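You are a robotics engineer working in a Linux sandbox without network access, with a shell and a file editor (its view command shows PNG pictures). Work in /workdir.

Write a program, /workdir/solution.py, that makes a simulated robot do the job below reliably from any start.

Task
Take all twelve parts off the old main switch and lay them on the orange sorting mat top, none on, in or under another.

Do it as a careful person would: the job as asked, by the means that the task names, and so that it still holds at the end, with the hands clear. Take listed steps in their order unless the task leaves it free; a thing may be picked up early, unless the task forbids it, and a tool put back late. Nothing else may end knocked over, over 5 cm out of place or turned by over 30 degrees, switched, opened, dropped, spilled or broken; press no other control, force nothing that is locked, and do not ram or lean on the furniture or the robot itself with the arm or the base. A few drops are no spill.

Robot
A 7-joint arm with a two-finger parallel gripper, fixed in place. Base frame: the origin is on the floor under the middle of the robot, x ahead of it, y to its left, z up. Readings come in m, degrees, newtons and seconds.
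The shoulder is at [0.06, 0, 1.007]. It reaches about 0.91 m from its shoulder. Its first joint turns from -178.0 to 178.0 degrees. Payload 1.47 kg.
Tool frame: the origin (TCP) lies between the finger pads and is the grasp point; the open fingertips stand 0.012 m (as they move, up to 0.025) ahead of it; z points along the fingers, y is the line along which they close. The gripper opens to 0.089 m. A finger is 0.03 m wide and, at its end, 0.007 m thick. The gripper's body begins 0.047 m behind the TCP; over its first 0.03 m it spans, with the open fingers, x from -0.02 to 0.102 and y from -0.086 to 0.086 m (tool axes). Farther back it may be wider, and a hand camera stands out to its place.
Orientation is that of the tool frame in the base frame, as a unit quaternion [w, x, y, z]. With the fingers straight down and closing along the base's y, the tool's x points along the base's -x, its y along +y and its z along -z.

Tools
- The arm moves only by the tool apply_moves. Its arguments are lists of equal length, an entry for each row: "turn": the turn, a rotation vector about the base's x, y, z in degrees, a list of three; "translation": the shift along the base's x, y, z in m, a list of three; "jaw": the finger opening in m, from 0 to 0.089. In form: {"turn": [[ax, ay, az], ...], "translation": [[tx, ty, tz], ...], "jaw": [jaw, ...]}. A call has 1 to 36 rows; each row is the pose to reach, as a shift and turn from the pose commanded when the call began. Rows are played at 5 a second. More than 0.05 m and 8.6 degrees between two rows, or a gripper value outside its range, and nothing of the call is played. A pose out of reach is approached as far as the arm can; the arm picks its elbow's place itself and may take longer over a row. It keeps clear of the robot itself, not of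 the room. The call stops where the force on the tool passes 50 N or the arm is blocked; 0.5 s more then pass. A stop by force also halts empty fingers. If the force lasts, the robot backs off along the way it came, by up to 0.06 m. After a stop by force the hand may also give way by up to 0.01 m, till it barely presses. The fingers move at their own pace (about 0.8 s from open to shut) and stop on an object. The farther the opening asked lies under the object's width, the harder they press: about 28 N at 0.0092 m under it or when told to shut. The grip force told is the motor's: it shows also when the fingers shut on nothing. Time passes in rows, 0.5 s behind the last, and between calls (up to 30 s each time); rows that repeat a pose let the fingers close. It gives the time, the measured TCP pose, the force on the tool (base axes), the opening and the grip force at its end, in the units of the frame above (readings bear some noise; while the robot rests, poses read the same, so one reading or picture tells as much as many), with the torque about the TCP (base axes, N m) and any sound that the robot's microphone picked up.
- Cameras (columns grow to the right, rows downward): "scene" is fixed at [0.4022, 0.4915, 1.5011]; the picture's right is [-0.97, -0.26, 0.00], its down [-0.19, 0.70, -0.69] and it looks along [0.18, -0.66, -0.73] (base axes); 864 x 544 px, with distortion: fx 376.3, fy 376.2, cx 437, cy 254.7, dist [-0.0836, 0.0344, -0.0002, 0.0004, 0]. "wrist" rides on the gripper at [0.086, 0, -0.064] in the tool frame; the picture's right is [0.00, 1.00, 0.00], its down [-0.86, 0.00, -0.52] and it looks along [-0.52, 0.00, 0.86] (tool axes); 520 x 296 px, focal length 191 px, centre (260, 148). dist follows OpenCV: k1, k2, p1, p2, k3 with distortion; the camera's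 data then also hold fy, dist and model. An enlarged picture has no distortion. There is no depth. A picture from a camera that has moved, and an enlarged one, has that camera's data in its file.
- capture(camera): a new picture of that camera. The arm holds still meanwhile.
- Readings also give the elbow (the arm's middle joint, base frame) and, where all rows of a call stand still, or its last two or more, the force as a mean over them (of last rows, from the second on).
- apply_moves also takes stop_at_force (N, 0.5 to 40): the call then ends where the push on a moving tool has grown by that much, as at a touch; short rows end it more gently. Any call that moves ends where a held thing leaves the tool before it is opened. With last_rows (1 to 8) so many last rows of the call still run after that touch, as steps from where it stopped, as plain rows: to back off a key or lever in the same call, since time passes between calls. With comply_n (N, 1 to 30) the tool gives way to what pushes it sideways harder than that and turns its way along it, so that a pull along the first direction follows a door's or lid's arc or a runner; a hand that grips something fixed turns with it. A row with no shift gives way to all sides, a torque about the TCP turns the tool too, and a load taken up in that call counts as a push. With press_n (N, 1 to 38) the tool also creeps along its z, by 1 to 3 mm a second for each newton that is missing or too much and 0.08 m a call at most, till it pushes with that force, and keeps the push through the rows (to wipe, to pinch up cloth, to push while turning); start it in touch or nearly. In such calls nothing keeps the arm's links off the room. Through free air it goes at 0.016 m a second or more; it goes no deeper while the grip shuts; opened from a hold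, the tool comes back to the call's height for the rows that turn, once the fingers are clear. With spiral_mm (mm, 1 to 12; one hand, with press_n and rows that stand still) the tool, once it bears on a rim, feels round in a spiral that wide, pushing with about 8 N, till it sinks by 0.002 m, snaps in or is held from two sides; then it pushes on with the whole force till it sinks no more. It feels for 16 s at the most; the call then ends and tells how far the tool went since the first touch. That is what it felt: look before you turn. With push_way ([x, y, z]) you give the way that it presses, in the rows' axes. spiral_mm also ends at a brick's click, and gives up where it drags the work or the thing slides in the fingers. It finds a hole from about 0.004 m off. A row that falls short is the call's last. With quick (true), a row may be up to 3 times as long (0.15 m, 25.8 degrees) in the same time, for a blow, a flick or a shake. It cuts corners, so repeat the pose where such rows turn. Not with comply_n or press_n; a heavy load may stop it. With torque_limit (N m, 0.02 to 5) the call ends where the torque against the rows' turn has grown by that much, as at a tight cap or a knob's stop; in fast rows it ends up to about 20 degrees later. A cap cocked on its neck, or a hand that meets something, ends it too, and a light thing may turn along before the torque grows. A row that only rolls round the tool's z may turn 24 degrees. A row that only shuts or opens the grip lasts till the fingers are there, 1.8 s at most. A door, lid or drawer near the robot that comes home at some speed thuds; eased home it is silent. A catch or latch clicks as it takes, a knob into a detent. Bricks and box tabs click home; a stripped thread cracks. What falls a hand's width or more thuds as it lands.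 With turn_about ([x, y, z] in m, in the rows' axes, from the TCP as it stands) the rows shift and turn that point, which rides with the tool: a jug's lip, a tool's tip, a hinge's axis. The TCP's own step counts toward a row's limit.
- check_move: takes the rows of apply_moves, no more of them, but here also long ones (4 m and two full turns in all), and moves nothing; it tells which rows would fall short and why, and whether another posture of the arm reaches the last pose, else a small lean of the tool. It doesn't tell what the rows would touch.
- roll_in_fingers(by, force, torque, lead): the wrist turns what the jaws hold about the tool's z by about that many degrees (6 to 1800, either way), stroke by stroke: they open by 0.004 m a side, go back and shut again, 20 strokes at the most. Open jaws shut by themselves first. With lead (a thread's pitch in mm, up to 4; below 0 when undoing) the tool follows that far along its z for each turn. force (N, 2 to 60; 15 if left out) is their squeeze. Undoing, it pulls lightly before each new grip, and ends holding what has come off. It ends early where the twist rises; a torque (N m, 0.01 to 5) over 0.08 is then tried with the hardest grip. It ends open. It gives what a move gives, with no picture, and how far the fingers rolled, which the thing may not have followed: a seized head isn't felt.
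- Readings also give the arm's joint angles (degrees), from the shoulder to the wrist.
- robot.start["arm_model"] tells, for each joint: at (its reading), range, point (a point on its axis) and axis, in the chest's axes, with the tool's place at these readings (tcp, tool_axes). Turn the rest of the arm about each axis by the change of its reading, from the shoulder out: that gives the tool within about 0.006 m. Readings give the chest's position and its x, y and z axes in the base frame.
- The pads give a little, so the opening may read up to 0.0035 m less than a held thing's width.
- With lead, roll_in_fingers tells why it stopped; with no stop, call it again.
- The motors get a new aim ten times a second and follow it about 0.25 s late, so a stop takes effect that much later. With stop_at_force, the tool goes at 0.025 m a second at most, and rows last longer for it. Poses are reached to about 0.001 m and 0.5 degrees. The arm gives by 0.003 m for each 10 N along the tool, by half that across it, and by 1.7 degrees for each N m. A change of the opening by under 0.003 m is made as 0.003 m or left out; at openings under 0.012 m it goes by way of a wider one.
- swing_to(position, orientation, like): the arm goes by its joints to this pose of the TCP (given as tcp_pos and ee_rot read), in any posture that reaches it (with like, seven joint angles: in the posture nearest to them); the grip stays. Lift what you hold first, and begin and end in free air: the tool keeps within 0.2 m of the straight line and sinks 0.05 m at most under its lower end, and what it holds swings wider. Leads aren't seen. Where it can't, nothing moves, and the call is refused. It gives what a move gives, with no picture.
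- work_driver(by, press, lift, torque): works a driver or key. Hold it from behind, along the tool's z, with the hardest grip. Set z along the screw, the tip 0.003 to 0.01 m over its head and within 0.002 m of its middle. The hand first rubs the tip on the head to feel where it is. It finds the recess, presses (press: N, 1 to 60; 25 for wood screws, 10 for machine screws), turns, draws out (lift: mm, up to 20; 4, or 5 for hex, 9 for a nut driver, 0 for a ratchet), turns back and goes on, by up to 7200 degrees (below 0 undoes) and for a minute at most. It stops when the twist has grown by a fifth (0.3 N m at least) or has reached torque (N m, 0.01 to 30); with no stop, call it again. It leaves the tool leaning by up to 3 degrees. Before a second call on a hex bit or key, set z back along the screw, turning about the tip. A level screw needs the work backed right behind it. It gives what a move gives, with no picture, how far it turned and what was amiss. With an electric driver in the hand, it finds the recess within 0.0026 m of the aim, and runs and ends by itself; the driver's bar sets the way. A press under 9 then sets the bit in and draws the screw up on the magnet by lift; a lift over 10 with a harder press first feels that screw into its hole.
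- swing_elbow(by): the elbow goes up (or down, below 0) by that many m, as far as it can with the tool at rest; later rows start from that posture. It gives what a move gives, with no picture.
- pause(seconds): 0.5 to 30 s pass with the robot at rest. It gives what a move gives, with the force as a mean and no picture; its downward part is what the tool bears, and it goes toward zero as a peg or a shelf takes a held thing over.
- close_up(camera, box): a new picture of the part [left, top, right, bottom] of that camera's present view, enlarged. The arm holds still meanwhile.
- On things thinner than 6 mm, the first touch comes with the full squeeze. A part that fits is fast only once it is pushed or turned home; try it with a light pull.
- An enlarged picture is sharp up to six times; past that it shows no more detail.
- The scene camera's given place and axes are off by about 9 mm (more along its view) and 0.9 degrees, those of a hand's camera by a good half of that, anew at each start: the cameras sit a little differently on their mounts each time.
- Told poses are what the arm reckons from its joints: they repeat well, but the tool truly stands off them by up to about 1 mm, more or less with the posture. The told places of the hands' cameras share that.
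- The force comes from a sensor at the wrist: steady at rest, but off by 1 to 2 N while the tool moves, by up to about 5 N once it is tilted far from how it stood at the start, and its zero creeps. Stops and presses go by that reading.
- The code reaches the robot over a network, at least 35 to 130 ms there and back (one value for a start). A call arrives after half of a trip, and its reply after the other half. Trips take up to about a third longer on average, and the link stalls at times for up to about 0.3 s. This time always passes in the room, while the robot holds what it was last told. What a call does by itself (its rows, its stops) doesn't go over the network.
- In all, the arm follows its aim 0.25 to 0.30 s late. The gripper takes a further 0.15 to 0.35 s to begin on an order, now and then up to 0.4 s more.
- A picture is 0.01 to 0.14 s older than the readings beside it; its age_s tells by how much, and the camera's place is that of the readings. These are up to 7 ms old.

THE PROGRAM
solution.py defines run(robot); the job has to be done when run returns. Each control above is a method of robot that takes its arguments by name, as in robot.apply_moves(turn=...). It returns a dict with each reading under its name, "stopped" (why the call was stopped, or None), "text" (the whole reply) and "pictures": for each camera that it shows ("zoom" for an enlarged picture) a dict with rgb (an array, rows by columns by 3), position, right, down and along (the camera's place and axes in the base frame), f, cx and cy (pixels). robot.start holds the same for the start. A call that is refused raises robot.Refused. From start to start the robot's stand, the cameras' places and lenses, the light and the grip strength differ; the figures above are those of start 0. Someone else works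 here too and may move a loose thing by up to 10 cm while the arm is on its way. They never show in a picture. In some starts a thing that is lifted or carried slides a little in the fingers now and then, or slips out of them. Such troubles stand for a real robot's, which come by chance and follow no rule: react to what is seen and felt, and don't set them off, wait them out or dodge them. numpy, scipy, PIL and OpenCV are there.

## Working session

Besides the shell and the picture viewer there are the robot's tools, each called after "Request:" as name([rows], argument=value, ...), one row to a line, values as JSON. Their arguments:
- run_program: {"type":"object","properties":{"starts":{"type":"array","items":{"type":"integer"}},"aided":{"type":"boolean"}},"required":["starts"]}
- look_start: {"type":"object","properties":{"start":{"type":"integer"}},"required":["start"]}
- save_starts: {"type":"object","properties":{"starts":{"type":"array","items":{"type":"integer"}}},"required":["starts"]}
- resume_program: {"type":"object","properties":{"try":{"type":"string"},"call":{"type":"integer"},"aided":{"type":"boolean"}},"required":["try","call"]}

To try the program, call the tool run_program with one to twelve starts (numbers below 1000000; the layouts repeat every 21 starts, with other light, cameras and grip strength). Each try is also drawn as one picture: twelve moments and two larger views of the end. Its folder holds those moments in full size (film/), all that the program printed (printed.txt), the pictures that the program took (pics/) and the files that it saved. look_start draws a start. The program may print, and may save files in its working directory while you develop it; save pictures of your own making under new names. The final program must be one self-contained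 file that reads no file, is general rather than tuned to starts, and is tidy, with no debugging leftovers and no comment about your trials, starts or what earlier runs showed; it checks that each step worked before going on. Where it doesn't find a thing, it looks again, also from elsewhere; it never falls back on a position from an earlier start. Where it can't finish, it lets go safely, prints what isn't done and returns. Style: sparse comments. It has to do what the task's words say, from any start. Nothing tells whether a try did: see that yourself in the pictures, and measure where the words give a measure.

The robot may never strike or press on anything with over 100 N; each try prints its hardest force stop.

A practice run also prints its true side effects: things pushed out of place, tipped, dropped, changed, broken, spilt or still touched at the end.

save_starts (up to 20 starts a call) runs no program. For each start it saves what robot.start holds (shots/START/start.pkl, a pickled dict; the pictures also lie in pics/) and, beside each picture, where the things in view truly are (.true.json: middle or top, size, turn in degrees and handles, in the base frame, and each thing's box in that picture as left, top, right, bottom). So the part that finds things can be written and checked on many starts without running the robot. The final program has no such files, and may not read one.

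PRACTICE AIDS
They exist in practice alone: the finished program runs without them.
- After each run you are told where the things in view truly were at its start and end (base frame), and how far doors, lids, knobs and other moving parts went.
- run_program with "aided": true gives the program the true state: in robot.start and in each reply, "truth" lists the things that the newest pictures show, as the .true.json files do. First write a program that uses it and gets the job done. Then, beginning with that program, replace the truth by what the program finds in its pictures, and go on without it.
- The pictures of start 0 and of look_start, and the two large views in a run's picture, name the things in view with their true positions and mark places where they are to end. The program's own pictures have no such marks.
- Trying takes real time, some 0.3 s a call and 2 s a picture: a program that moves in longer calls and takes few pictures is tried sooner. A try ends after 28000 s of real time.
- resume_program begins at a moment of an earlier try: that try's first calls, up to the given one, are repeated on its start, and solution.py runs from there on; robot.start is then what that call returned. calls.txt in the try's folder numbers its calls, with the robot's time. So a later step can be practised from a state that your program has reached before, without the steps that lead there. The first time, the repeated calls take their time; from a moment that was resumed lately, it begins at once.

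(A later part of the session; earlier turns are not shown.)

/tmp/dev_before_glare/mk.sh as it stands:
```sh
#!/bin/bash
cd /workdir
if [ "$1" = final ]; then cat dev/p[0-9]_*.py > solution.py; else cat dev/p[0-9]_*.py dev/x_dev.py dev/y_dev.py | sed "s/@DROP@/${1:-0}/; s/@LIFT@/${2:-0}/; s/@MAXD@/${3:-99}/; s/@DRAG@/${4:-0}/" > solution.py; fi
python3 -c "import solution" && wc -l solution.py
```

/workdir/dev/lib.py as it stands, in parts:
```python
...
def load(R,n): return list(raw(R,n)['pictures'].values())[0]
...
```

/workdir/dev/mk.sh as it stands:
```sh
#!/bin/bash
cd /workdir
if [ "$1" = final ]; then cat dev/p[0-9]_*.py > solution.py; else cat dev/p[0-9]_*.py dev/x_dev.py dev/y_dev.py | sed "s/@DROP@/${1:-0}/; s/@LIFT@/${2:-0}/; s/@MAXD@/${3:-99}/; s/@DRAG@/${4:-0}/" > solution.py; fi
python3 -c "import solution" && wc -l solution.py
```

```bash
cd /workdir && python3 - <<'E'
import pickle
C=pickle.load(open('dev/cases.pkl','rb'))
for i in (12,13,14,15,50,51,52): print(i,C[i][0],[s[:4] for s in C[i][1]],[(t['name'],t['centre'],t['tilt']) for t in C[i][2]])
E
cat dev/x_dev.py dev/y_dev.py | head -120; dev/mk.sh 0.18 0.14 4
```

```text
12 runs/025_start1051/look124.pkl ['on t', 'on t', 'not ', 'on t', 'on t', 'on t', 'stil', 'stil', 'stil', 'stil', 'stil', 'stil'] [('steel strap', [0.71, -0.355, 0.758], 0)]
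13 runs/025_start1067/look050.pkl ['not ', 'stil', 'stil', 'stil', 'stil', 'stil', 'stil', 'stil', 'stil', 'stil', 'stil', 'stil'] [('strap screw', [0.68, -0.003, 0.814], 0)]
14 runs/025_start1067/look393.pkl ['not ', 'on t', 'on t', 'on t', 'on t', 'on t', 'on t', 'stil', 'on t', 'stil', 'on t', 'on t'] [('strap screw', [0.702, -0.362, 0.764], 18)]
15 runs/025_start1069/look087.pkl ['on t', 'on t', 'not ', 'stil', 'stil', 'stil', 'stil', 'stil', 'stil', 'stil', 'stil', 'stil'] [('steel strap', [0.587, -0.249, 0.758], 0)]
50 runs/027_start1033/look287.pkl ['on t', 'on t', 'on t', 'on t', 'on t', 'on t', 'on t', 'on t', 'on t', 'on t', 'on t', 'not '] [('brass terminal', [0.562, -0.101, 0.757], 90)]
51 runs/027_start1046/look050.pkl ['not ', 'stil', 'stil', 'stil', 'stil', 'stil', 'stil', 'stil', 'stil', 'stil', 'stil', 'stil'] [('strap screw', [0.68, -0.003, 0.814], 0)]
52 runs/027_start1046/look185.pkl ['on t', 'on t', 'on t', 'on t', 'on t', 'not ', 'stil', 'stil', 'stil', 'stil', 'stil', 'stil'] [('copper bridge', [0.784, 0.131, 0.756], 87)]

import sys, pickle
_run = run
class _Spy:
    def __init__(s, r):
        s._r = r; s.start = r.start; s.Refused = r.Refused; s.n = 0; s.truth = []
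    def __getattr__(s, name):
        f = getattr(s._r, name)
        def call(**kw):
            s.n += 1
            fr = sys._getframe(1); chain = []
            while fr and fr.f_code.co_name != 'run': chain.append(fr.f_code.co_name); fr = fr.f_back
            who = '<'.join(c for c in chain if c not in ('move', 'shift', 'look', '<listcomp>'))[:40]
            try: o = f(**kw)
            except Exception as e:
                print('#%d' % s.n, who, name, 'REFUSED', e); raise
            if name in ('capture', 'close_up'):
                pickle.dump(dict(o, who=who), open('c%03d.pkl' % s.n, 'wb'))
                s.truth += o.get('truth', [])
            elif 'tcp_pos' in o:
                ex = {k: v for k, v in kw.items() if k not in ('turn', 'translation', 'jaw', 'position', 'orientation', 'like')}
                print('#%d' % s.n, who, name[:5], ex or '', 't%.0f' % o['t'], o['tcp_pos'], 'F', o['contact_force'], 'w', o['gripper_width'], o['grasp_force'], 'J', [round(j) for j in o['joint angles']], (o['stopped'] or '')[:110], [l for l in o['text'].split('\n') if 'sound' in l or 'rolled' in l or 'heard' in l] or '')
            return o
        return call
def run(robot):
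    out = sys.stdout
    sys.stdout = open('log.txt', 'w', buffering=1)
    np.set_printoptions(precision=4, suppress=True, linewidth=200)
    try: _run(_Spy(robot))
    except Exception:
        import traceback; traceback.print_exc(file=sys.stdout); raise
    finally: sys.stdout = out

import time as _time
DROP = float('@DROP@')
def _wrap(cls, name, after=None, before=None):
    f = getattr(cls, name)
    def g(self, *a, **k):
        if before: before(self, *a, **k)
        r = f(self, *a, **k)
        if after: after(self, r, *a, **k)
        return r
    g.__code__ = g.__code__.replace(co_name='move'); setattr(cls, name, g)
def _state(j):
    return dict(switch=(j.switch.origin, j.switch.yaw), mat=(j.mat.origin, j.mat.yaw), mount=j.arm.mount, n=j.robot.n,
                parts=[(p.p, p.R, p.state, p.failures) for p in j.parts])
def _mapped(j, r, survey):
    print('SWITCH', j.switch.origin, round(j.switch.yaw, 2), j.arm.mount, 'MAT', j.mat.origin, j.mat.yaw, 'tall', (j.fixture.values > 0.9).sum())
    pickle.dump(dict(_state(j), stations=j.stations, survey=survey[0].picture, again=survey[1].picture), open('base.pkl', 'wb'))
_wrap(Job, 'map_bench', after=_mapped)
_wrap(Job, 'look_around', before=lambda j: (print('LOOK', j.robot.n), pickle.dump(_state(j), open('look%03d.pkl' % j.robot.n, 'wb'))))
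_wrap(Job, 'confirm', before=lambda j, p: pickle.dump(dict(_state(j), k=j.parts.index(p)), open('conf%03d.pkl' % j.robot.n, 'wb')))
_wrap(Job, 'transfer', before=lambda j, p: print('PART', j.parts.index(p), p.shape.name, p.state, p.failures))
def _noted(j, r, part, p, R, fit):
    if sys._getframe(2).f_code.co_name == "check_mat" and part.state == LAID: return
    T = [t for t in j.robot.truth if part.shape.name == t['name'].split()[-1]]
    t = min(T, key=lambda t: norm(t['centre'] - p), default=None)
    print('NOTE', j.parts.index(part), part.shape.name, part.state, p, 'fit %.2f' % fit, 'tilt %.0f' % np.degrees(np.arccos(abs(R[2, 2]).clip(0, 1))), t and ('err', ((p - t['centre']) * 1e3).round(), t['tilt']))
_wrap(Job, 'note', after=_noted)
_wrap(Job, 'compare', before=lambda j, st: j.robot.truth.clear())
_wrap(Search, 'around', after=lambda s, r, *a: print('  fit', r[0], round(r[2], 2)))
_move = Arm.move
_rng = np.random.default_rng(int(_time.time() * 1e3) % 2 ** 31)
_left = [int('@MAXD@')]
def _dropping(self, *poses, **k):
    if sys._getframe(1).f_code.co_name == 'carry' and poses and _left[0] > 0 and _rng.random() < (DROP if len(poses) > 1 else float('@LIFT@')):
        _left[0] -= 1
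        if len(poses) == 1: poses = self.rows(poses, 0.005); n = int(_rng.integers(0, len(poses)))
        else: n = int(_rng.integers(0, min(len(poses), 18)))
        print('DROP at row', n, 'of', len(poses))
        if n == 0 or _move(self, *poses[:n]):
            _move(self, *poses[n:n + (1 if k else 3)], jaw=self.width + 0.006)
        self.reply['stopped'] = 'dev drop'
        return False
    return _move(self, *poses, **k)
if DROP: _dropping.__code__ = _dropping.__code__.replace(co_name='move'); Arm.move = _dropping
_plan_grip, _forced = plan_grip, [int('@DRAG@')]
def plan_grip(part, *a):
    if part.state == LOOSE and _forced[0] > 0:
        _forced[0] -= 1; part.failures = max(part.failures, 3); print('FORCED drag'); return None
    g = _plan_grip(part, *a)
    if part.state == LOOSE or g is None: print('GRIP', g and 'w%.0f o%.0f lean%.0f' % (g[2] * 1e3, g[3] * 1e3, np.degrees(np.arccos(min(1, -g[1][2, 2])))))
    return g
1355 solution.py
```

Request:
run_program(starts=[54,317,57,905,56], aided=true)

```text
start 54: the program ran to its end; ended at 987 s after 302 calls; force stops 0; side effects: none; picture: runs/030_start54/film.png
truly, at the start (base frame, m): orange sorting mat top top [0.615, -0.335, 0.754], turned -90.0 degrees; steel strap middle [0.63, -0.05, 0.81], turned -90.0 degrees; brass terminal middle [0.603, -0.02, 0.781], turned -90.0 degrees; brass terminal middle [0.603, -0.05, 0.781], turned -90.0 degrees; brass terminal middle [0.603, -0.08, 0.781], turned -90.0 degrees; brass terminal middle [0.657, -0.02, 0.781], turned -90.0 degrees; brass terminal middle [0.657, -0.05, 0.781], turned -90.0 degrees; brass terminal middle [0.657, -0.08, 0.781], turned -90.0 degrees; copper bridge middle [0.63, -0.02, 0.788], turned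 -90.0 degrees; copper bridge middle [0.63, -0.05, 0.788], turned -90.0 degrees; copper bridge middle [0.63, -0.08, 0.788], turned -90.0 degrees; strap screw middle [0.63, 0.003, 0.808], turned -90.0 degrees; yellow cross screwdriver middle [0.633, 0.126, 0.862], turned -109.0 degrees
truly, at the end (base frame, m): orange sorting mat top top [0.615, -0.335, 0.754], turned -90.0 degrees; steel strap middle [0.651, -0.405, 0.758], turned -90.0 degrees; brass terminal middle [0.539, -0.333, 0.765], turned -90.0 degrees; brass terminal middle [0.694, -0.261, 0.765], turned -90.0 degrees; brass terminal middle [0.694, -0.309, 0.765], turned -90.0 degrees; brass terminal middle [0.605, -0.231, 0.765], turned -90.0 degrees; brass terminal middle [0.526, -0.393, 0.765], turned 0.0 degrees; brass terminal middle [0.586, -0.392, 0.765], turned -90.0 degrees; copper bridge middle [0.701, -0.387, 0.76], turned -1.0 degrees; copper bridge middle [0.586, -0.449, 0.76], turned -89.0 degrees; copper bridge middle [0.607, -0.303, 0.76], turned -86.0 degrees; strap screw middle [0.696, -0.453, 0.758], turned 4.0 degrees; strap screw middle [0.65, -0.214, 0.764], turned -3.0 degrees

start 317: the program ran to its end; ended at 1038 s after 342 calls; force stops 0; side effects: none; picture: runs/030_start317/film.png
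truly, at the start (base frame, m): orange sorting mat top top [0.665, -0.185, 0.754], turned -90.0 degrees; steel strap middle [0.68, 0.1, 0.81], turned -90.0 degrees; brass terminal middle [0.653, 0.13, 0.781], turned -90.0 degrees; brass terminal middle [0.653, 0.1, 0.781], turned -90.0 degrees; brass terminal middle [0.653, 0.07, 0.781], turned -90.0 degrees; brass terminal middle [0.707, 0.13, 0.781], turned -90.0 degrees; brass terminal middle [0.707, 0.1, 0.781], turned -90.0 degrees; brass terminal middle [0.707, 0.07, 0.781], turned -90.0 degrees; copper bridge middle [0.68, 0.13, 0.788], turned -90.0 degrees; copper bridge middle [0.68, 0.1, 0.788], turned -90.0 degrees; copper bridge middle [0.68, 0.07, 0.788], turned -90.0 degrees; strap screw middle [0.68, 0.153, 0.808], turned -90.0 degrees; yellow cross screwdriver middle [0.683, 0.276, 0.862], turned -109.0 degrees
truly, at the end (base frame, m): orange sorting mat top top [0.665, -0.185, 0.754], turned -90.0 degrees; steel strap middle [0.685, -0.255, 0.758], turned -90.0 degrees; brass terminal middle [0.763, -0.095, 0.765], turned -90.0 degrees; brass terminal middle [0.744, -0.203, 0.765], turned -90.0 degrees; brass terminal middle [0.578, -0.238, 0.765], turned -90.0 degrees; brass terminal middle [0.637, -0.226, 0.765], turned -90.0 degrees; brass terminal middle [0.745, -0.154, 0.765], turned -90.0 degrees; brass terminal middle [0.583, -0.178, 0.761], turned -90.0 degrees; copper bridge middle [0.619, -0.3, 0.76], turned -90.0 degrees; copper bridge middle [0.65, -0.091, 0.76], turned -90.0 degrees; copper bridge middle [0.672, -0.158, 0.76], turned -90.0 degrees; strap screw middle [0.744, -0.254, 0.758], turned 172.0 degrees; strap screw middle [0.745, -0.303, 0.758], turned 180.0 degrees

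start 57: the program ran to its end; ended at 953 s after 299 calls; force stops 0; side effects: none; picture: runs/030_start57/film.png
truly, at the start (base frame, m): orange sorting mat top top [0.565, -0.285, 0.754], turned -90.0 degrees; steel strap middle [0.58, 0.0, 0.81], turned -90.0 degrees; brass terminal middle [0.553, 0.03, 0.781], turned -90.0 degrees; brass terminal middle [0.553, 0.0, 0.781], turned -90.0 degrees; brass terminal middle [0.553, -0.03, 0.781], turned -90.0 degrees; brass terminal middle [0.607, 0.03, 0.781], turned -90.0 degrees; brass terminal middle [0.607, 0.0, 0.781], turned -90.0 degrees; brass terminal middle [0.607, -0.03, 0.781], turned -90.0 degrees; copper bridge middle [0.58, 0.03, 0.788], turned -90.0 degrees; copper bridge middle [0.58, 0.0, 0.788], turned -90.0 degrees; copper bridge middle [0.58, -0.03, 0.788], turned -90.0 degrees; strap screw middle [0.58, 0.053, 0.808], turned -90.0 degrees; strap screw middle [0.58, -0.053, 0.808], turned -90.0 degrees; yellow cross screwdriver middle [0.583, 0.176, 0.862], turned -109.0 degrees
truly, at the end (base frame, m): orange sorting mat top top [0.565, -0.285, 0.754], turned -90.0 degrees; steel strap middle [0.625, -0.223, 0.758], turned -90.0 degrees; brass terminal middle [0.506, -0.219, 0.765], turned -90.0 degrees; brass terminal middle [0.559, -0.214, 0.765], turned -90.0 degrees; brass terminal middle [0.565, -0.261, 0.765], turned -90.0 degrees; brass terminal middle [0.464, -0.345, 0.765], turned -90.0 degrees; brass terminal middle [0.565, -0.165, 0.765], turned -91.0 degrees; brass terminal middle [0.499, -0.279, 0.765], turned -90.0 degrees; copper bridge middle [0.535, -0.336, 0.76], turned -91.0 degrees; copper bridge middle [0.528, -0.401, 0.76], turned -90.0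 degrees; copper bridge middle [0.618, -0.313, 0.76], turned -95.0 degrees; strap screw middle [0.593, -0.405, 0.758], turned 179.0 degrees; strap screw middle [0.643, -0.407, 0.758], turned 159.0 degrees

start 905: the program ran to its end; ended at 1004 s after 302 calls; force stops 0; side effects: none; picture: runs/030_start905/film.png
truly, at the start (base frame, m): orange sorting mat top top [0.665, -0.185, 0.754], turned -90.0 degrees; steel strap middle [0.68, 0.1, 0.81], turned -90.0 degrees; brass terminal middle [0.653, 0.13, 0.781], turned -90.0 degrees; brass terminal middle [0.653, 0.1, 0.781], turned -90.0 degrees; brass terminal middle [0.653, 0.07, 0.781], turned -90.0 degrees; brass terminal middle [0.707, 0.13, 0.781], turned -90.0 degrees; brass terminal middle [0.707, 0.1, 0.781], turned -90.0 degrees; brass terminal middle [0.707, 0.07, 0.781], turned -90.0 degrees; copper bridge middle [0.68, 0.13, 0.788], turned -90.0 degrees; copper bridge middle [0.68, 0.1, 0.788], turned -90.0 degrees; copper bridge middle [0.68, 0.07, 0.788], turned -90.0 degrees; strap screw middle [0.68, 0.153, 0.808], turned -90.0 degrees; strap screw middle [0.68, 0.047, 0.808], turned -90.0 degrees; yellow cross screwdriver middle [0.683, 0.276, 0.862], turned -109.0 degrees
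truly, at the end (base frame, m): orange sorting mat top top [0.665, -0.185, 0.754], turned -90.0 degrees; steel strap middle [0.701, -0.155, 0.758], turned -89.0 degrees; brass terminal middle [0.764, -0.094, 0.765], turned -90.0 degrees; brass terminal middle [0.757, -0.154, 0.765], turned 0.0 degrees; brass terminal middle [0.602, -0.309, 0.765], turned -90.0 degrees; brass terminal middle [0.651, -0.118, 0.765], turned -90.0 degrees; brass terminal middle [0.585, -0.261, 0.765], turned -90.0 degrees; brass terminal middle [0.644, -0.244, 0.765], turned -90.0 degrees; copper bridge middle [0.639, -0.193, 0.76], turned -89.0 degrees; copper bridge middle [0.686, -0.3, 0.76], turned -89.0 degrees; copper bridge middle [0.755, -0.239, 0.76], turned -180.0 degrees; strap screw middle [0.747, -0.305, 0.758], turned -1.0 degrees; strap screw middle [0.698, -0.051, 0.764], turned -151.0 degrees

start 56: the program ran to its end; ended at 1601 s after 652 calls; force stops 0; side effects: none; picture: runs/030_start56/film.png
truly, at the start (base frame, m): orange sorting mat top top [0.715, -0.335, 0.754], turned -90.0 degrees; steel strap middle [0.73, -0.05, 0.81], turned -90.0 degrees; brass terminal middle [0.703, -0.02, 0.781], turned -90.0 degrees; brass terminal middle [0.703, -0.05, 0.781], turned -90.0 degrees; brass terminal middle [0.703, -0.08, 0.781], turned -90.0 degrees; brass terminal middle [0.757, -0.02, 0.781], turned -90.0 degrees; brass terminal middle [0.757, -0.05, 0.781], turned -90.0 degrees; brass terminal middle [0.757, -0.08, 0.781], turned -90.0 degrees; copper bridge middle [0.73, -0.02, 0.788], turned -90.0 degrees; copper bridge middle [0.73, -0.05, 0.788], turned -90.0 degrees; copper bridge middle [0.73, -0.08, 0.788], turned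 -90.0 degrees; strap screw middle [0.73, 0.003, 0.808], turned -90.0 degrees; strap screw middle [0.73, -0.103, 0.808], turned -90.0 degrees; yellow cross screwdriver middle [0.733, 0.126, 0.862], turned -109.0 degrees
truly, at the end (base frame, m): orange sorting mat top top [0.715, -0.335, 0.754], turned -90.0 degrees; steel strap middle [0.67, -0.38, 0.758], turned -90.0 degrees; brass terminal middle [0.734, -0.226, 0.765], turned -90.0 degrees; brass terminal middle [0.621, -0.299, 0.765], turned -90.0 degrees; brass terminal middle [0.717, -0.281, 0.765], turned -90.0 degrees; brass terminal middle [0.614, -0.359, 0.765], turned 0.0 degrees; brass terminal middle [0.67, -0.239, 0.765], turned -90.0 degrees; brass terminal middle [0.621, -0.24, 0.765], turned -90.0 degrees; copper bridge middle [0.803, -0.384, 0.76], turned 0.0 degrees; copper bridge middle [0.735, -0.344, 0.76], turned -90.0 degrees; copper bridge middle [0.767, -0.444, 0.76], turned 0.0 degrees; strap screw middle [0.784, -0.275, 0.758], turned -71.0 degrees; strap screw middle [0.634, -0.424, 0.758], turned 2.0 degrees
```

```bash
cd /workdir && dev/mk.sh final; python3 dev/sum.py 030 | cut -c1-2600
```

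```text
1272 solution.py
== 030_start317 All twelve parts lie on the mat. | minfit [0.36, 0.41] maxerr 6.0 J3 39 F 3
  1 scr seat f0 | DROP 13 of 17 | slipped
  2 str seat f0 | DROP 0 of 2 | slipped
  2 str astray z59 fit0.55 t0/0 e2 f0.5 | GRIP w16 o27 lean0
  3 bri seat f0 | DROP 4 of 9 | slipped
  4 bri seat f0 | DROP 13 of 27 | slipped
  7 ter seat f0 | slipped
  7 ter astray z6 fit0.64 t89/90 e1 f0.5 | GRIP w23 o30 lean0
== 030_start54 All twelve parts lie on the mat. | minfit [0.35, 0.39] maxerr 5.0 J3 57 F 3
  0 scr seat f0 | DROP 11 of 40 | slipped
  1 scr seat f0 | DROP 1 of 17 | slipped
  3 bri seat f0 | DROP 12 of 25 | slipped
  5 bri seat f0 | DROP 2 of 25 | slipped
  5 bri astray z49 fit0.45 t0/0 e1 f0.5 | GRIP w24 o35 lean0
== 030_start56 All twelve parts lie on the mat. | minfit [0.38, 0.45] maxerr 3.0 J3 57 F 7
  0 scr seat f0 | DROP 5 of 36 | slipped
  0 scr astray z5 fit0.36 t80/79 e2 f0.5 | GRIP w11 o18 lean0
  1 scr seat f0 | DROP 6 of 17 | slipped
  1 scr seat f0.5 | the grip missed 
  1 scr seat f1.5 | the grip missed 
  4 bri seat f0 | DROP 5 of 7 | slipped
  1 scr astray z35 fit0.17 t78/79 e2 f2.5 | GRIP None | is out of the fingers' reach
  7 ter seat f0 | DROP 2 of 9 | slipped
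  1 scr astray z35 fit0.14 t81/79 e2 f4.5 | GRIP w14 o21 lean0 | slipped
  1 scr astray z35 fit0.22 t79/79 e2 f5.0 | GRIP w16 o23 lean0
== 030_start57 All twelve parts lie on the mat. | minfit [0.38, 0.39] maxerr 5.0 J3 69 F 5
  2 str seat f0 | DROP 15 of 22 | slipped
  3 bri seat f0 | DROP 17 of 22 | slipped
  3 bri astray z15 fit0.29 t71/71 e1 f0.5 | GRIP w20 o31 lean0 | DROP 0 of 10 | slipped
  10 ter seat f0 | DROP 3 of 7 | slipped
== 030_start905 All twelve parts lie on the mat. | minfit [0.43, 0.46] maxerr 5.0 J3 57 F 3
  0 scr seat f0 | DROP 10 of 39 | slipped
  1 scr seat f0 | DROP 1 of 16 | slipped
  2 str seat f0 | DROP 17 of 25 | slipped
  5 bri seat f0 | DROP 4 of 9 | slipped
```

```bash
cd /workdir && cmp solution.py dev/final_v2.py && echo same && awk 'length>120{print FNR": "length}' solution.py; grep -n "pickle\|truth\|DROP" solution.py; sed -n '/^def exposure_gain/,/def redrawn/p' solution.py
```

```text
same
def exposure_gain(rgb, old):
    """For each colour, the factor that brings a picture to the exposure of an older one."""
    now, then = blur(rgb, 1).reshape(-1, 3).T + 1, blur(old, 1).reshape(-1, 3).T + 1
    return np.float32([np.median(np.append((b / a)[np.maximum(a, b) < 240], 1)) for a, b in zip(now, then)])


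class Comparison:
    """A view beside the one taken from the same place before the work began."""

    def __init__(self, view, before, ground, grey):
        self.view, self.scale = view, view.f / ((ground - view.position) @ view.axes[:, 2])
        old, _ = self.redrawn(before, ground[2] + 0.015)
        window = cv2.createHanningWindow(view.rgb.shape[1::-1], cv2.CV_32F)
        shift = cv2.phaseCorrelate(tints(old)[2], tints(view.rgb)[2], window)[0]
        if norm(shift) < 0.005 * self.scale:
            view.centre = view.centre + shift
        old, shared = self.redrawn(before, ground[2] + 0.015)
        red, yellow, _ = np.moveaxis(np.dstack(tints(old)) - grey, -1, 0)
        self.orange = (red > 0.4) | ((red + yellow > 0.4) & (blur(old[..., 0], 1) > 243))
        gain = exposure_gain(view.rgb, old)
        self.now = np.dstack(tints(view.rgb * gain)) - grey
        # What is overexposed in one picture is cut off in the other too.
        now, then = (np.dstack(tints(np.minimum(rgb, 255 * np.minimum(gain, 1)))) for rgb in (view.rgb * gain, old))
        above, below = now - cv2.dilate(then, disc(1)), cv2.erode(then, disc(1)) - now
        self.change = shared * np.linalg.norm(np.maximum(above * [2, 2, 1], below * [2, 2, 0.6]).clip(0), axis=-1)
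        self.edges = edge_field(view.rgb, 0.6)
        stale = 1.5 * (edge_field(old, 1.2) * self.edges.conj()).real / (abs(self.edges) ** 2 + 1e-6)
        self.new_edges = self.edges * (1 - stale.clip(0, 1))

    def redrawn(self, before, z):
```

Request:
run_program(starts=[61,62,63,64,65,66,67,68,69,70,71,72])

```text
start 61: the program ran to its end; ended at 789 s after 195 calls; force stops 0; side effects: none; picture: runs/031_start61/film.png
truly, at the start (base frame, m): orange sorting mat top top [0.565, -0.185, 0.754], turned -90.0 degrees; steel strap middle [0.58, 0.1, 0.81], turned -90.0 degrees; brass terminal middle [0.553, 0.13, 0.781], turned -90.0 degrees; brass terminal middle [0.553, 0.1, 0.781], turned -90.0 degrees; brass terminal middle [0.553, 0.07, 0.781], turned -90.0 degrees; brass terminal middle [0.607, 0.13, 0.781], turned -90.0 degrees; brass terminal middle [0.607, 0.1, 0.781], turned -90.0 degrees; brass terminal middle [0.607, 0.07, 0.781], turned -90.0 degrees; copper bridge middle [0.58, 0.13, 0.788], turned -90.0 degrees; copper bridge middle [0.58, 0.1, 0.788], turned -90.0 degrees; copper bridge middle [0.58, 0.07, 0.788], turned -90.0 degrees; strap screw middle [0.58, 0.153, 0.808], turned -90.0 degrees; strap screw middle [0.58, 0.047, 0.808], turned -90.0 degrees; yellow cross screwdriver middle [0.583, 0.276, 0.862], turned -109.0 degrees
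truly, at the end (base frame, m): orange sorting mat top top [0.565, -0.185, 0.754], turned -90.0 degrees; steel strap middle [0.588, -0.258, 0.758], turned -90.0 degrees; brass terminal middle [0.479, -0.256, 0.765], turned -90.0 degrees; brass terminal middle [0.564, -0.154, 0.765], turned -90.0 degrees; brass terminal middle [0.528, -0.251, 0.765], turned -90.0 degrees; brass terminal middle [0.479, -0.196, 0.765], turned -90.0 degrees; brass terminal middle [0.564, -0.106, 0.765], turned -90.0 degrees; brass terminal middle [0.528, -0.207, 0.765], turned -90.0 degrees; copper bridge middle [0.649, -0.104, 0.76], turned -90.0 degrees; copper bridge middle [0.648, -0.168, 0.76], turned -89.0 degrees; copper bridge middle [0.523, -0.308, 0.76], turned -90.0 degrees; strap screw middle [0.649, -0.252, 0.758], turned -23.0 degrees; strap screw middle [0.653, -0.306, 0.758], turned 156.0 degrees
All twelve parts lie on the mat.

start 62: the program ran to its end; ended at 788 s after 195 calls; force stops 0; side effects: none; picture: runs/031_start62/film.png
truly, at the start (base frame, m): orange sorting mat top top [0.615, -0.235, 0.754], turned -90.0 degrees; steel strap middle [0.63, 0.05, 0.81], turned -90.0 degrees; brass terminal middle [0.603, 0.08, 0.781], turned -90.0 degrees; brass terminal middle [0.603, 0.05, 0.781], turned -90.0 degrees; brass terminal middle [0.603, 0.02, 0.781], turned -90.0 degrees; brass terminal middle [0.657, 0.08, 0.781], turned -90.0 degrees; brass terminal middle [0.657, 0.05, 0.781], turned -90.0 degrees; brass terminal middle [0.657, 0.02, 0.781], turned -90.0 degrees; copper bridge middle [0.63, 0.08, 0.788], turned -90.0 degrees; copper bridge middle [0.63, 0.05, 0.788], turned -90.0 degrees; copper bridge middle [0.63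, 0.02, 0.788], turned -90.0 degrees; strap screw middle [0.63, 0.103, 0.808], turned -90.0 degrees; strap screw middle [0.63, -0.003, 0.808], turned -90.0 degrees; yellow cross screwdriver middle [0.633, 0.226, 0.862], turned -109.0 degrees
truly, at the end (base frame, m): orange sorting mat top top [0.615, -0.235, 0.754], turned -90.0 degrees; steel strap middle [0.642, -0.306, 0.758], turned -90.0 degrees; brass terminal middle [0.595, -0.15, 0.765], turned -90.0 degrees; brass terminal middle [0.636, -0.15, 0.765], turned -90.0 degrees; brass terminal middle [0.696, -0.15, 0.765], turned -90.0 degrees; brass terminal middle [0.547, -0.168, 0.765], turned -90.0 degrees; brass terminal middle [0.54, -0.227, 0.765], turned -90.0 degrees; brass terminal middle [0.606, -0.21, 0.765], turned -90.0 degrees; copper bridge middle [0.576, -0.289, 0.76], turned -90.0 degrees; copper bridge middle [0.691, -0.206, 0.76], turned -90.0 degrees; copper bridge middle [0.552, -0.357, 0.76], turned -90.0 degrees; strap screw middle [0.701, -0.308, 0.758], turned 0.0 degrees; strap screw middle [0.701, -0.357, 0.758], turned 0.0 degrees
All twelve parts lie on the mat.

start 63: the program ran to its end; ended at 824 s after 214 calls; force stops 0; side effects: none; picture: runs/031_start63/film.png
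truly, at the start (base frame, m): orange sorting mat top top [0.715, -0.185, 0.754], turned -90.0 degrees; steel strap middle [0.73, 0.1, 0.81], turned -90.0 degrees; brass terminal middle [0.703, 0.13, 0.781], turned -90.0 degrees; brass terminal middle [0.703, 0.1, 0.781], turned -90.0 degrees; brass terminal middle [0.703, 0.07, 0.781], turned -90.0 degrees; copper bridge middle [0.73, 0.13, 0.788], turned -90.0 degrees; copper bridge middle [0.73, 0.1, 0.788], turned -90.0 degrees; copper bridge middle [0.73, 0.07, 0.788], turned -90.0 degrees; yellow cross screwdriver middle [0.733, 0.276, 0.862], turned -109.0 degrees
truly, at the end (base frame, m): orange sorting mat top top [0.715, -0.185, 0.754], turned -90.0 degrees; steel strap middle [0.727, -0.099, 0.758], turned -90.0 degrees; brass terminal middle [0.803, -0.147, 0.765], turned -90.0 degrees; brass terminal middle [0.664, -0.165, 0.765], turned -90.0 degrees; brass terminal middle [0.64, -0.255, 0.765], turned -90.0 degrees; brass terminal middle [0.616, -0.152, 0.765], turned -90.0 degrees; brass terminal middle [0.664, -0.117, 0.765], turned -90.0 degrees; brass terminal middle [0.64, -0.213, 0.765], turned -90.0 degrees; copper bridge middle [0.724, -0.233, 0.76], turned -91.0 degrees; copper bridge middle [0.7, -0.3, 0.76], turned -90.0 degrees; copper bridge middle [0.801, -0.231, 0.76], turned 180.0 degrees; strap screw middle [0.807, -0.296, 0.758], turned -91.0 degrees; strap screw middle [0.76, -0.302, 0.758], turned 180.0 degrees
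the strap slipped from the fingers
All twelve parts lie on the mat.

start 64: the program ran to its end; ended at 816 s after 195 calls; force stops 0; side effects: none; picture: runs/031_start64/film.png
truly, at the start (base frame, m): orange sorting mat top top [0.615, -0.335, 0.754], turned -90.0 degrees; steel strap middle [0.63, -0.05, 0.81], turned -90.0 degrees; brass terminal middle [0.603, -0.02, 0.781], turned -90.0 degrees; brass terminal middle [0.603, -0.05, 0.781], turned -90.0 degrees; brass terminal middle [0.603, -0.08, 0.781], turned -90.0 degrees; brass terminal middle [0.657, -0.02, 0.781], turned -90.0 degrees; brass terminal middle [0.657, -0.05, 0.781], turned -90.0 degrees; brass terminal middle [0.657, -0.08, 0.781], turned -90.0 degrees; copper bridge middle [0.63, -0.02, 0.788], turned -90.0 degrees; copper bridge middle [0.63, -0.05, 0.788], turned -90.0 degrees; copper bridge middle [0.63, -0.08, 0.788], turned -90.0 degrees; strap screw middle [0.63, 0.003, 0.808], turned -90.0 degrees; strap screw middle [0.63, -0.103, 0.808], turned -90.0 degrees; yellow cross screwdriver middle [0.633, 0.126, 0.862], turned -109.0 degrees
truly, at the end (base frame, m): orange sorting mat top top [0.615, -0.335, 0.754], turned -90.0 degrees; steel strap middle [0.689, -0.345, 0.758], turned -90.0 degrees; brass terminal middle [0.648, -0.231, 0.765], turned -90.0 degrees; brass terminal middle [0.63, -0.292, 0.765], turned -90.0 degrees; brass terminal middle [0.629, -0.341, 0.765], turned -90.0 degrees; brass terminal middle [0.583, -0.273, 0.765], turned -90.0 degrees; brass terminal middle [0.563, -0.334, 0.765], turned -90.0 degrees; brass terminal middle [0.696, -0.25, 0.765], turned -90.0 degrees; copper bridge middle [0.533, -0.396, 0.76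], turned -89.0 degrees; copper bridge middle [0.624, -0.396, 0.76], turned -90.0 degrees; copper bridge middle [0.575, -0.451, 0.76], turned -90.0 degrees; strap screw middle [0.638, -0.454, 0.758], turned 178.0 degrees; strap screw middle [0.696, -0.453, 0.758], turned 179.0 degrees
All twelve parts lie on the mat.

start 65: the program ran to its end; ended at 823 s after 215 calls; force stops 0; side effects: none; picture: runs/031_start65/film.png
truly, at the start (base frame, m): orange sorting mat top top [0.665, -0.185, 0.754], turned -90.0 degrees; steel strap middle [0.68, 0.1, 0.81], turned -90.0 degrees; brass terminal middle [0.653, 0.13, 0.781], turned -90.0 degrees; brass terminal middle [0.653, 0.1, 0.781], turned -90.0 degrees; brass terminal middle [0.653, 0.07, 0.781], turned -90.0 degrees; brass terminal middle [0.707, 0.13, 0.781], turned -90.0 degrees; brass terminal middle [0.707, 0.1, 0.781], turned -90.0 degrees; brass terminal middle [0.707, 0.07, 0.781], turned -90.0 degrees; copper bridge middle [0.68, 0.13, 0.788], turned -90.0 degrees; copper bridge middle [0.68, 0.1, 0.788], turned -90.0 degrees; copper bridge middle [0.68, 0.07, 0.788], turned -90.0 degrees; strap screw middle [0.68, 0.153, 0.808], turned -90.0 degrees; strap screw middle [0.68, 0.047, 0.808], turned -90.0 degrees; yellow cross screwdriver middle [0.683, 0.276, 0.862], turned -109.0 degrees
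truly, at the end (base frame, m): orange sorting mat top top [0.665, -0.185, 0.754], turned -90.0 degrees; steel strap middle [0.692, -0.257, 0.758], turned -90.0 degrees; brass terminal middle [0.591, -0.181, 0.765], turned -90.0 degrees; brass terminal middle [0.662, -0.119, 0.765], turned -90.0 degrees; brass terminal middle [0.634, -0.175, 0.761], turned -112.0 degrees; brass terminal middle [0.614, -0.108, 0.765], turned -90.0 degrees; brass terminal middle [0.576, -0.24, 0.765], turned 0.0 degrees; brass terminal middle [0.631, -0.251, 0.765], turned -90.0 degrees; copper bridge middle [0.746, -0.098, 0.76], turned -90.0 degrees; copper bridge middle [0.746, -0.164, 0.76], turned -90.0 degrees; copper bridge middle [0.602, -0.308, 0.76], turned -90.0 degrees; strap screw middle [0.751, -0.253, 0.758], turned 1.0 degrees; strap screw middle [0.75, -0.307, 0.758], turned 178.0 degrees
the terminal slipped from the fingers
All twelve parts lie on the mat.

start 66: the program ran to its end; ended at 834 s after 214 calls; force stops 0; side effects: none; picture: runs/031_start66/film.png
truly, at the start (base frame, m): orange sorting mat top top [0.715, -0.335, 0.754], turned -90.0 degrees; steel strap middle [0.73, -0.05, 0.81], turned -90.0 degrees; brass terminal middle [0.703, -0.02, 0.781], turned -90.0 degrees; brass terminal middle [0.703, -0.05, 0.781], turned -90.0 degrees; brass terminal middle [0.703, -0.08, 0.781], turned -90.0 degrees; copper bridge middle [0.73, -0.02, 0.788], turned -90.0 degrees; copper bridge middle [0.73, -0.05, 0.788], turned -90.0 degrees; copper bridge middle [0.73, -0.08, 0.788], turned -90.0 degrees
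truly, at the end (base frame, m): orange sorting mat top top [0.715, -0.335, 0.754], turned -90.0 degrees; steel strap middle [0.651, -0.405, 0.758], turned -90.0 degrees; brass terminal middle [0.694, -0.209, 0.765], turned 0.0 degrees; brass terminal middle [0.62, -0.293, 0.765], turned 0.0 degrees; brass terminal middle [0.675, -0.304, 0.765], turned -90.0 degrees; brass terminal middle [0.811, -0.233, 0.765], turned -90.0 degrees; brass terminal middle [0.633, -0.215, 0.765], turned -90.0 degrees; brass terminal middle [0.688, -0.256, 0.765], turned -90.0 degrees; copper bridge middle [0.765, -0.296, 0.76], turned -88.0 degrees; copper bridge middle [0.747, -0.361, 0.76], turned -91.0 degrees; copper bridge middle [0.774, -0.437, 0.76], turned -2.0 degrees; strap screw middle [0.705, -0.455, 0.758], turned 178.0 degrees; strap screw middle [0.745, -0.237, 0.758], turned -32.0 degrees
the screw slipped from the fingers
All twelve parts lie on the mat.

start 67: the program ran to its end; ended at 788 s after 196 calls; force stops 0; side effects: none; picture: runs/031_start67/film.png
truly, at the start (base frame, m): orange sorting mat top top [0.565, -0.285, 0.754], turned -90.0 degrees; steel strap middle [0.58, 0.0, 0.81], turned -90.0 degrees; brass terminal middle [0.553, 0.03, 0.781], turned -90.0 degrees; brass terminal middle [0.553, 0.0, 0.781], turned -90.0 degrees; brass terminal middle [0.553, -0.03, 0.781], turned -90.0 degrees; brass terminal middle [0.607, 0.03, 0.781], turned -90.0 degrees; brass terminal middle [0.607, 0.0, 0.781], turned -90.0 degrees; brass terminal middle [0.607, -0.03, 0.781], turned -90.0 degrees; copper bridge middle [0.58, 0.03, 0.788], turned -90.0 degrees; copper bridge middle [0.58, 0.0, 0.788], turned -90.0 degrees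; copper bridge middle [0.58, -0.03, 0.788], turned -90.0 degrees; yellow cross screwdriver middle [0.583, 0.176, 0.862], turned -109.0 degrees
truly, at the end (base frame, m): orange sorting mat top top [0.565, -0.285, 0.754], turned -90.0 degrees; steel strap middle [0.647, -0.308, 0.758], turned -90.0 degrees; brass terminal middle [0.52, -0.285, 0.765], turned -90.0 degrees; brass terminal middle [0.647, -0.165, 0.765], turned -90.0 degrees; brass terminal middle [0.647, -0.212, 0.765], turned -90.0 degrees; brass terminal middle [0.472, -0.285, 0.765], turned -90.0 degrees; brass terminal middle [0.587, -0.224, 0.765], turned -90.0 degrees; brass terminal middle [0.497, -0.344, 0.765], turned -90.0 degrees; copper bridge middle [0.587, -0.282, 0.76], turned -90.0 degrees; copper bridge middle [0.58, -0.346, 0.76], turned -90.0 degrees; copper bridge middle [0.527, -0.4, 0.76], turned -90.0 degrees; strap screw middle [0.588, -0.406, 0.758], turned -21.0 degrees; strap screw middle [0.646, -0.405, 0.758], turned 176.0 degrees
All twelve parts lie on the mat.

start 68: the program ran to its end; ended at 801 s after 195 calls; force stops 0; side effects: none; picture: runs/031_start68/film.png
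truly, at the start (base frame, m): orange sorting mat top top [0.665, -0.285, 0.754], turned -90.0 degrees; steel strap middle [0.68, 0.0, 0.81], turned -90.0 degrees; brass terminal middle [0.653, 0.03, 0.781], turned -90.0 degrees; brass terminal middle [0.653, 0.0, 0.781], turned -90.0 degrees; brass terminal middle [0.653, -0.03, 0.781], turned -90.0 degrees; brass terminal middle [0.707, 0.03, 0.781], turned -90.0 degrees; brass terminal middle [0.707, 0.0, 0.781], turned -90.0 degrees; brass terminal middle [0.707, -0.03, 0.781], turned -90.0 degrees; copper bridge middle [0.68, 0.03, 0.788], turned -90.0 degrees; copper bridge middle [0.68, 0.0, 0.788], turned -90.0 degrees; copper bridge middle [0.68, -0.03, 0.788], turned -90.0 degrees; strap screw middle [0.68, 0.053, 0.808], turned -90.0 degrees; strap screw middle [0.68, -0.053, 0.808], turned -90.0 degrees
truly, at the end (base frame, m): orange sorting mat top top [0.665, -0.285, 0.754], turned -90.0 degrees; steel strap middle [0.684, -0.356, 0.758], turned -90.0 degrees; brass terminal middle [0.577, -0.34, 0.765], turned -90.0 degrees; brass terminal middle [0.654, -0.253, 0.765], turned -90.0 degrees; brass terminal middle [0.624, -0.344, 0.765], turned -90.0 degrees; brass terminal middle [0.571, -0.279, 0.765], turned -90.0 degrees; brass terminal middle [0.654, -0.206, 0.765], turned -90.0 degrees; brass terminal middle [0.624, -0.302, 0.765], turned -90.0 degrees; copper bridge middle [0.743, -0.209, 0.76], turned -90.0 degrees; copper bridge middle [0.744, -0.274, 0.76], turned -89.0 degrees; copper bridge middle [0.617, -0.4, 0.76], turned -90.0 degrees; strap screw middle [0.749, -0.355, 0.758], turned 178.0 degrees; strap screw middle [0.73, -0.404, 0.758], turned 180.0 degrees
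All twelve parts lie on the mat.

start 69: the program ran to its end; ended at 791 s after 195 calls; force stops 0; side effects: none; picture: runs/031_start69/film.png
truly, at the start (base frame, m): orange sorting mat top top [0.665, -0.235, 0.754], turned -90.0 degrees; steel strap middle [0.68, 0.05, 0.81], turned -90.0 degrees; brass terminal middle [0.653, 0.08, 0.781], turned -90.0 degrees; brass terminal middle [0.653, 0.05, 0.781], turned -90.0 degrees; brass terminal middle [0.653, 0.02, 0.781], turned -90.0 degrees; brass terminal middle [0.707, 0.08, 0.781], turned -90.0 degrees; brass terminal middle [0.707, 0.05, 0.781], turned -90.0 degrees; brass terminal middle [0.707, 0.02, 0.781], turned -90.0 degrees; copper bridge middle [0.68, 0.08, 0.788], turned -90.0 degrees; copper bridge middle [0.68, 0.05, 0.788], turned -90.0 degrees; copper bridge middle [0.68, 0.02, 0.788], turned -90.0 degrees; strap screw middle [0.68, 0.103, 0.808], turned -90.0 degrees; strap screw middle [0.68, -0.003, 0.808], turned -90.0 degrees; yellow cross screwdriver middle [0.683, 0.226, 0.862], turned -109.0 degrees
truly, at the end (base frame, m): orange sorting mat top top [0.665, -0.235, 0.754], turned -90.0 degrees; steel strap middle [0.728, -0.257, 0.758], turned -90.0 degrees; brass terminal middle [0.62, -0.143, 0.765], turned -90.0 degrees; brass terminal middle [0.662, -0.15, 0.765], turned -89.0 degrees; brass terminal middle [0.584, -0.294, 0.765], turned -90.0 degrees; brass terminal middle [0.572, -0.143, 0.765], turned -90.0 degrees; brass terminal middle [0.602, -0.204, 0.765], turned -90.0 degrees; brass terminal middle [0.668, -0.198, 0.765], turned -90.0 degrees; copper bridge middle [0.662, -0.254, 0.76], turned -89.0 degrees; copper bridge middle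 [0.746, -0.144, 0.76], turned -90.0 degrees; copper bridge middle [0.647, -0.334, 0.76], turned 178.0 degrees; strap screw middle [0.696, -0.354, 0.758], turned 175.0 degrees; strap screw middle [0.747, -0.354, 0.758], turned 176.0 degrees
All twelve parts lie on the mat.

start 70: the program ran to its end; ended at 943 s after 284 calls; force stops 0; side effects: none; picture: runs/031_start70/film.png
truly, at the start (base frame, m): orange sorting mat top top [0.715, -0.285, 0.754], turned -90.0 degrees; steel strap middle [0.73, 0.0, 0.81], turned -90.0 degrees; brass terminal middle [0.703, 0.03, 0.781], turned -90.0 degrees; brass terminal middle [0.703, 0.0, 0.781], turned -90.0 degrees; brass terminal middle [0.703, -0.03, 0.781], turned -90.0 degrees; copper bridge middle [0.73, 0.03, 0.788], turned -90.0 degrees; copper bridge middle [0.73, 0.0, 0.788], turned -90.0 degrees; copper bridge middle [0.73, -0.03, 0.788], turned -90.0 degrees
truly, at the end (base frame, m): orange sorting mat top top [0.715, -0.285, 0.754], turned -90.0 degrees; steel strap middle [0.678, -0.356, 0.758], turned -90.0 degrees; brass terminal middle [0.707, -0.194, 0.765], turned -90.0 degrees; brass terminal middle [0.683, -0.256, 0.765], turned -90.0 degrees; brass terminal middle [0.635, -0.267, 0.765], turned -90.0 degrees; brass terminal middle [0.659, -0.194, 0.765], turned -90.0 degrees; brass terminal middle [0.629, -0.327, 0.765], turned 0.0 degrees; brass terminal middle [0.629, -0.387, 0.761], turned 180.0 degrees; copper bridge middle [0.774, -0.215, 0.76], turned -92.0 degrees; copper bridge middle [0.767, -0.281, 0.76], turned -90.0 degrees; copper bridge middle [0.749, -0.352, 0.76], turned -90.0 degrees; strap screw middle [0.725, -0.406, 0.758], turned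 176.0 degrees; strap screw middle [0.802, -0.395, 0.758], turned -85.0 degrees
the terminal slipped from the fingers
the terminal slipped from the fingers
the terminal slipped from the fingers
All twelve parts lie on the mat.

start 71: the program ran to its end; ended at 847 s after 255 calls; force stops 0; side effects: none; picture: runs/031_start71/film.png
truly, at the start (base frame, m): orange sorting mat top top [0.565, -0.185, 0.754], turned -90.0 degrees; steel strap middle [0.58, 0.1, 0.81], turned -90.0 degrees; brass terminal middle [0.553, 0.13, 0.781], turned -90.0 degrees; brass terminal middle [0.553, 0.1, 0.781], turned -90.0 degrees; brass terminal middle [0.553, 0.07, 0.781], turned -90.0 degrees; brass terminal middle [0.607, 0.13, 0.781], turned -90.0 degrees; brass terminal middle [0.607, 0.1, 0.781], turned -90.0 degrees; brass terminal middle [0.607, 0.07, 0.781], turned -90.0 degrees; copper bridge middle [0.58, 0.13, 0.788], turned -90.0 degrees; copper bridge middle [0.58, 0.1, 0.788], turned -90.0 degrees; copper bridge middle [0.58, 0.07, 0.788], turned -90.0 degrees; strap screw middle [0.58, 0.153, 0.808], turned -90.0 degrees; strap screw middle [0.58, 0.047, 0.808], turned -90.0 degrees; yellow cross screwdriver middle [0.583, 0.276, 0.862], turned -109.0 degrees
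truly, at the end (base frame, m): orange sorting mat top top [0.565, -0.185, 0.754], turned -90.0 degrees; steel strap middle [0.617, -0.257, 0.758], turned -90.0 degrees; brass terminal middle [0.567, -0.118, 0.765], turned -90.0 degrees; brass terminal middle [0.485, -0.273, 0.765], turned -90.0 degrees; brass terminal middle [0.595, -0.054, 0.765], turned -126.0 degrees; brass terminal middle [0.478, -0.214, 0.765], turned -90.0 degrees; brass terminal middle [0.557, -0.183, 0.765], turned -90.0 degrees; brass terminal middle [0.659, -0.244, 0.765], turned -180.0 degrees; copper bridge middle [0.552, -0.24, 0.76], turned -89.0 degrees; copper bridge middle [0.641, -0.15, 0.76], turned -90.0 degrees; copper bridge middle [0.551, -0.308, 0.76], turned -90.0 degrees; strap screw middle [0.654, -0.076, 0.758], turned 146.0 degrees; strap screw middle [0.652, -0.304, 0.758], turned -1.0 degrees
the screw slipped from the fingers
the terminal slipped from the fingers
the terminal slipped from the fingers
All twelve parts lie on the mat.

start 72: the program ran to its end; ended at 916 s after 257 calls; force stops 0; side effects: none; picture: runs/031_start72/film.png
truly, at the start (base frame, m): orange sorting mat top top [0.615, -0.235, 0.754], turned -90.0 degrees; steel strap middle [0.63, 0.05, 0.81], turned -90.0 degrees; brass terminal middle [0.603, 0.08, 0.781], turned -90.0 degrees; brass terminal middle [0.603, 0.05, 0.781], turned -90.0 degrees; brass terminal middle [0.603, 0.02, 0.781], turned -90.0 degrees; brass terminal middle [0.657, 0.08, 0.781], turned -90.0 degrees; brass terminal middle [0.657, 0.05, 0.781], turned -90.0 degrees; brass terminal middle [0.657, 0.02, 0.781], turned -90.0 degrees; copper bridge middle [0.63, 0.08, 0.788],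 turned -90.0 degrees; copper bridge middle [0.63, 0.05, 0.788], turned -90.0 degrees; copper bridge middle [0.63, 0.02, 0.788], turned -90.0 degrees; yellow cross screwdriver middle [0.633, 0.226, 0.862], turned -109.0 degrees
truly, at the end (base frame, m): orange sorting mat top top [0.615, -0.235, 0.754], turned -90.0 degrees; steel strap middle [0.643, -0.305, 0.758], turned -90.0 degrees; brass terminal middle [0.534, -0.288, 0.765], turned -90.0 degrees; brass terminal middle [0.582, -0.252, 0.765], turned -90.0 degrees; brass terminal middle [0.582, -0.3, 0.765], turned -90.0 degrees; brass terminal middle [0.702, -0.271, 0.765], turned 0.0 degrees; brass terminal middle [0.612, -0.203, 0.765], turned -90.0 degrees; brass terminal middle [0.696, -0.156, 0.765], turned -90.0 degrees; copper bridge middle [0.629, -0.138, 0.76], turned -90.0 degrees; copper bridge middle [0.696, -0.212, 0.76], turned -89.0 degrees; copper bridge middle [0.552, -0.357, 0.76], turned -89.0 degrees; strap screw middle [0.696, -0.312, 0.758], turned 0.0 degrees; strap screw middle [0.691, -0.362, 0.758], turned 156.0 degrees
the bridge slipped from the fingers
the bridge slipped from the fingers
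All twelve parts lie on the mat.
```

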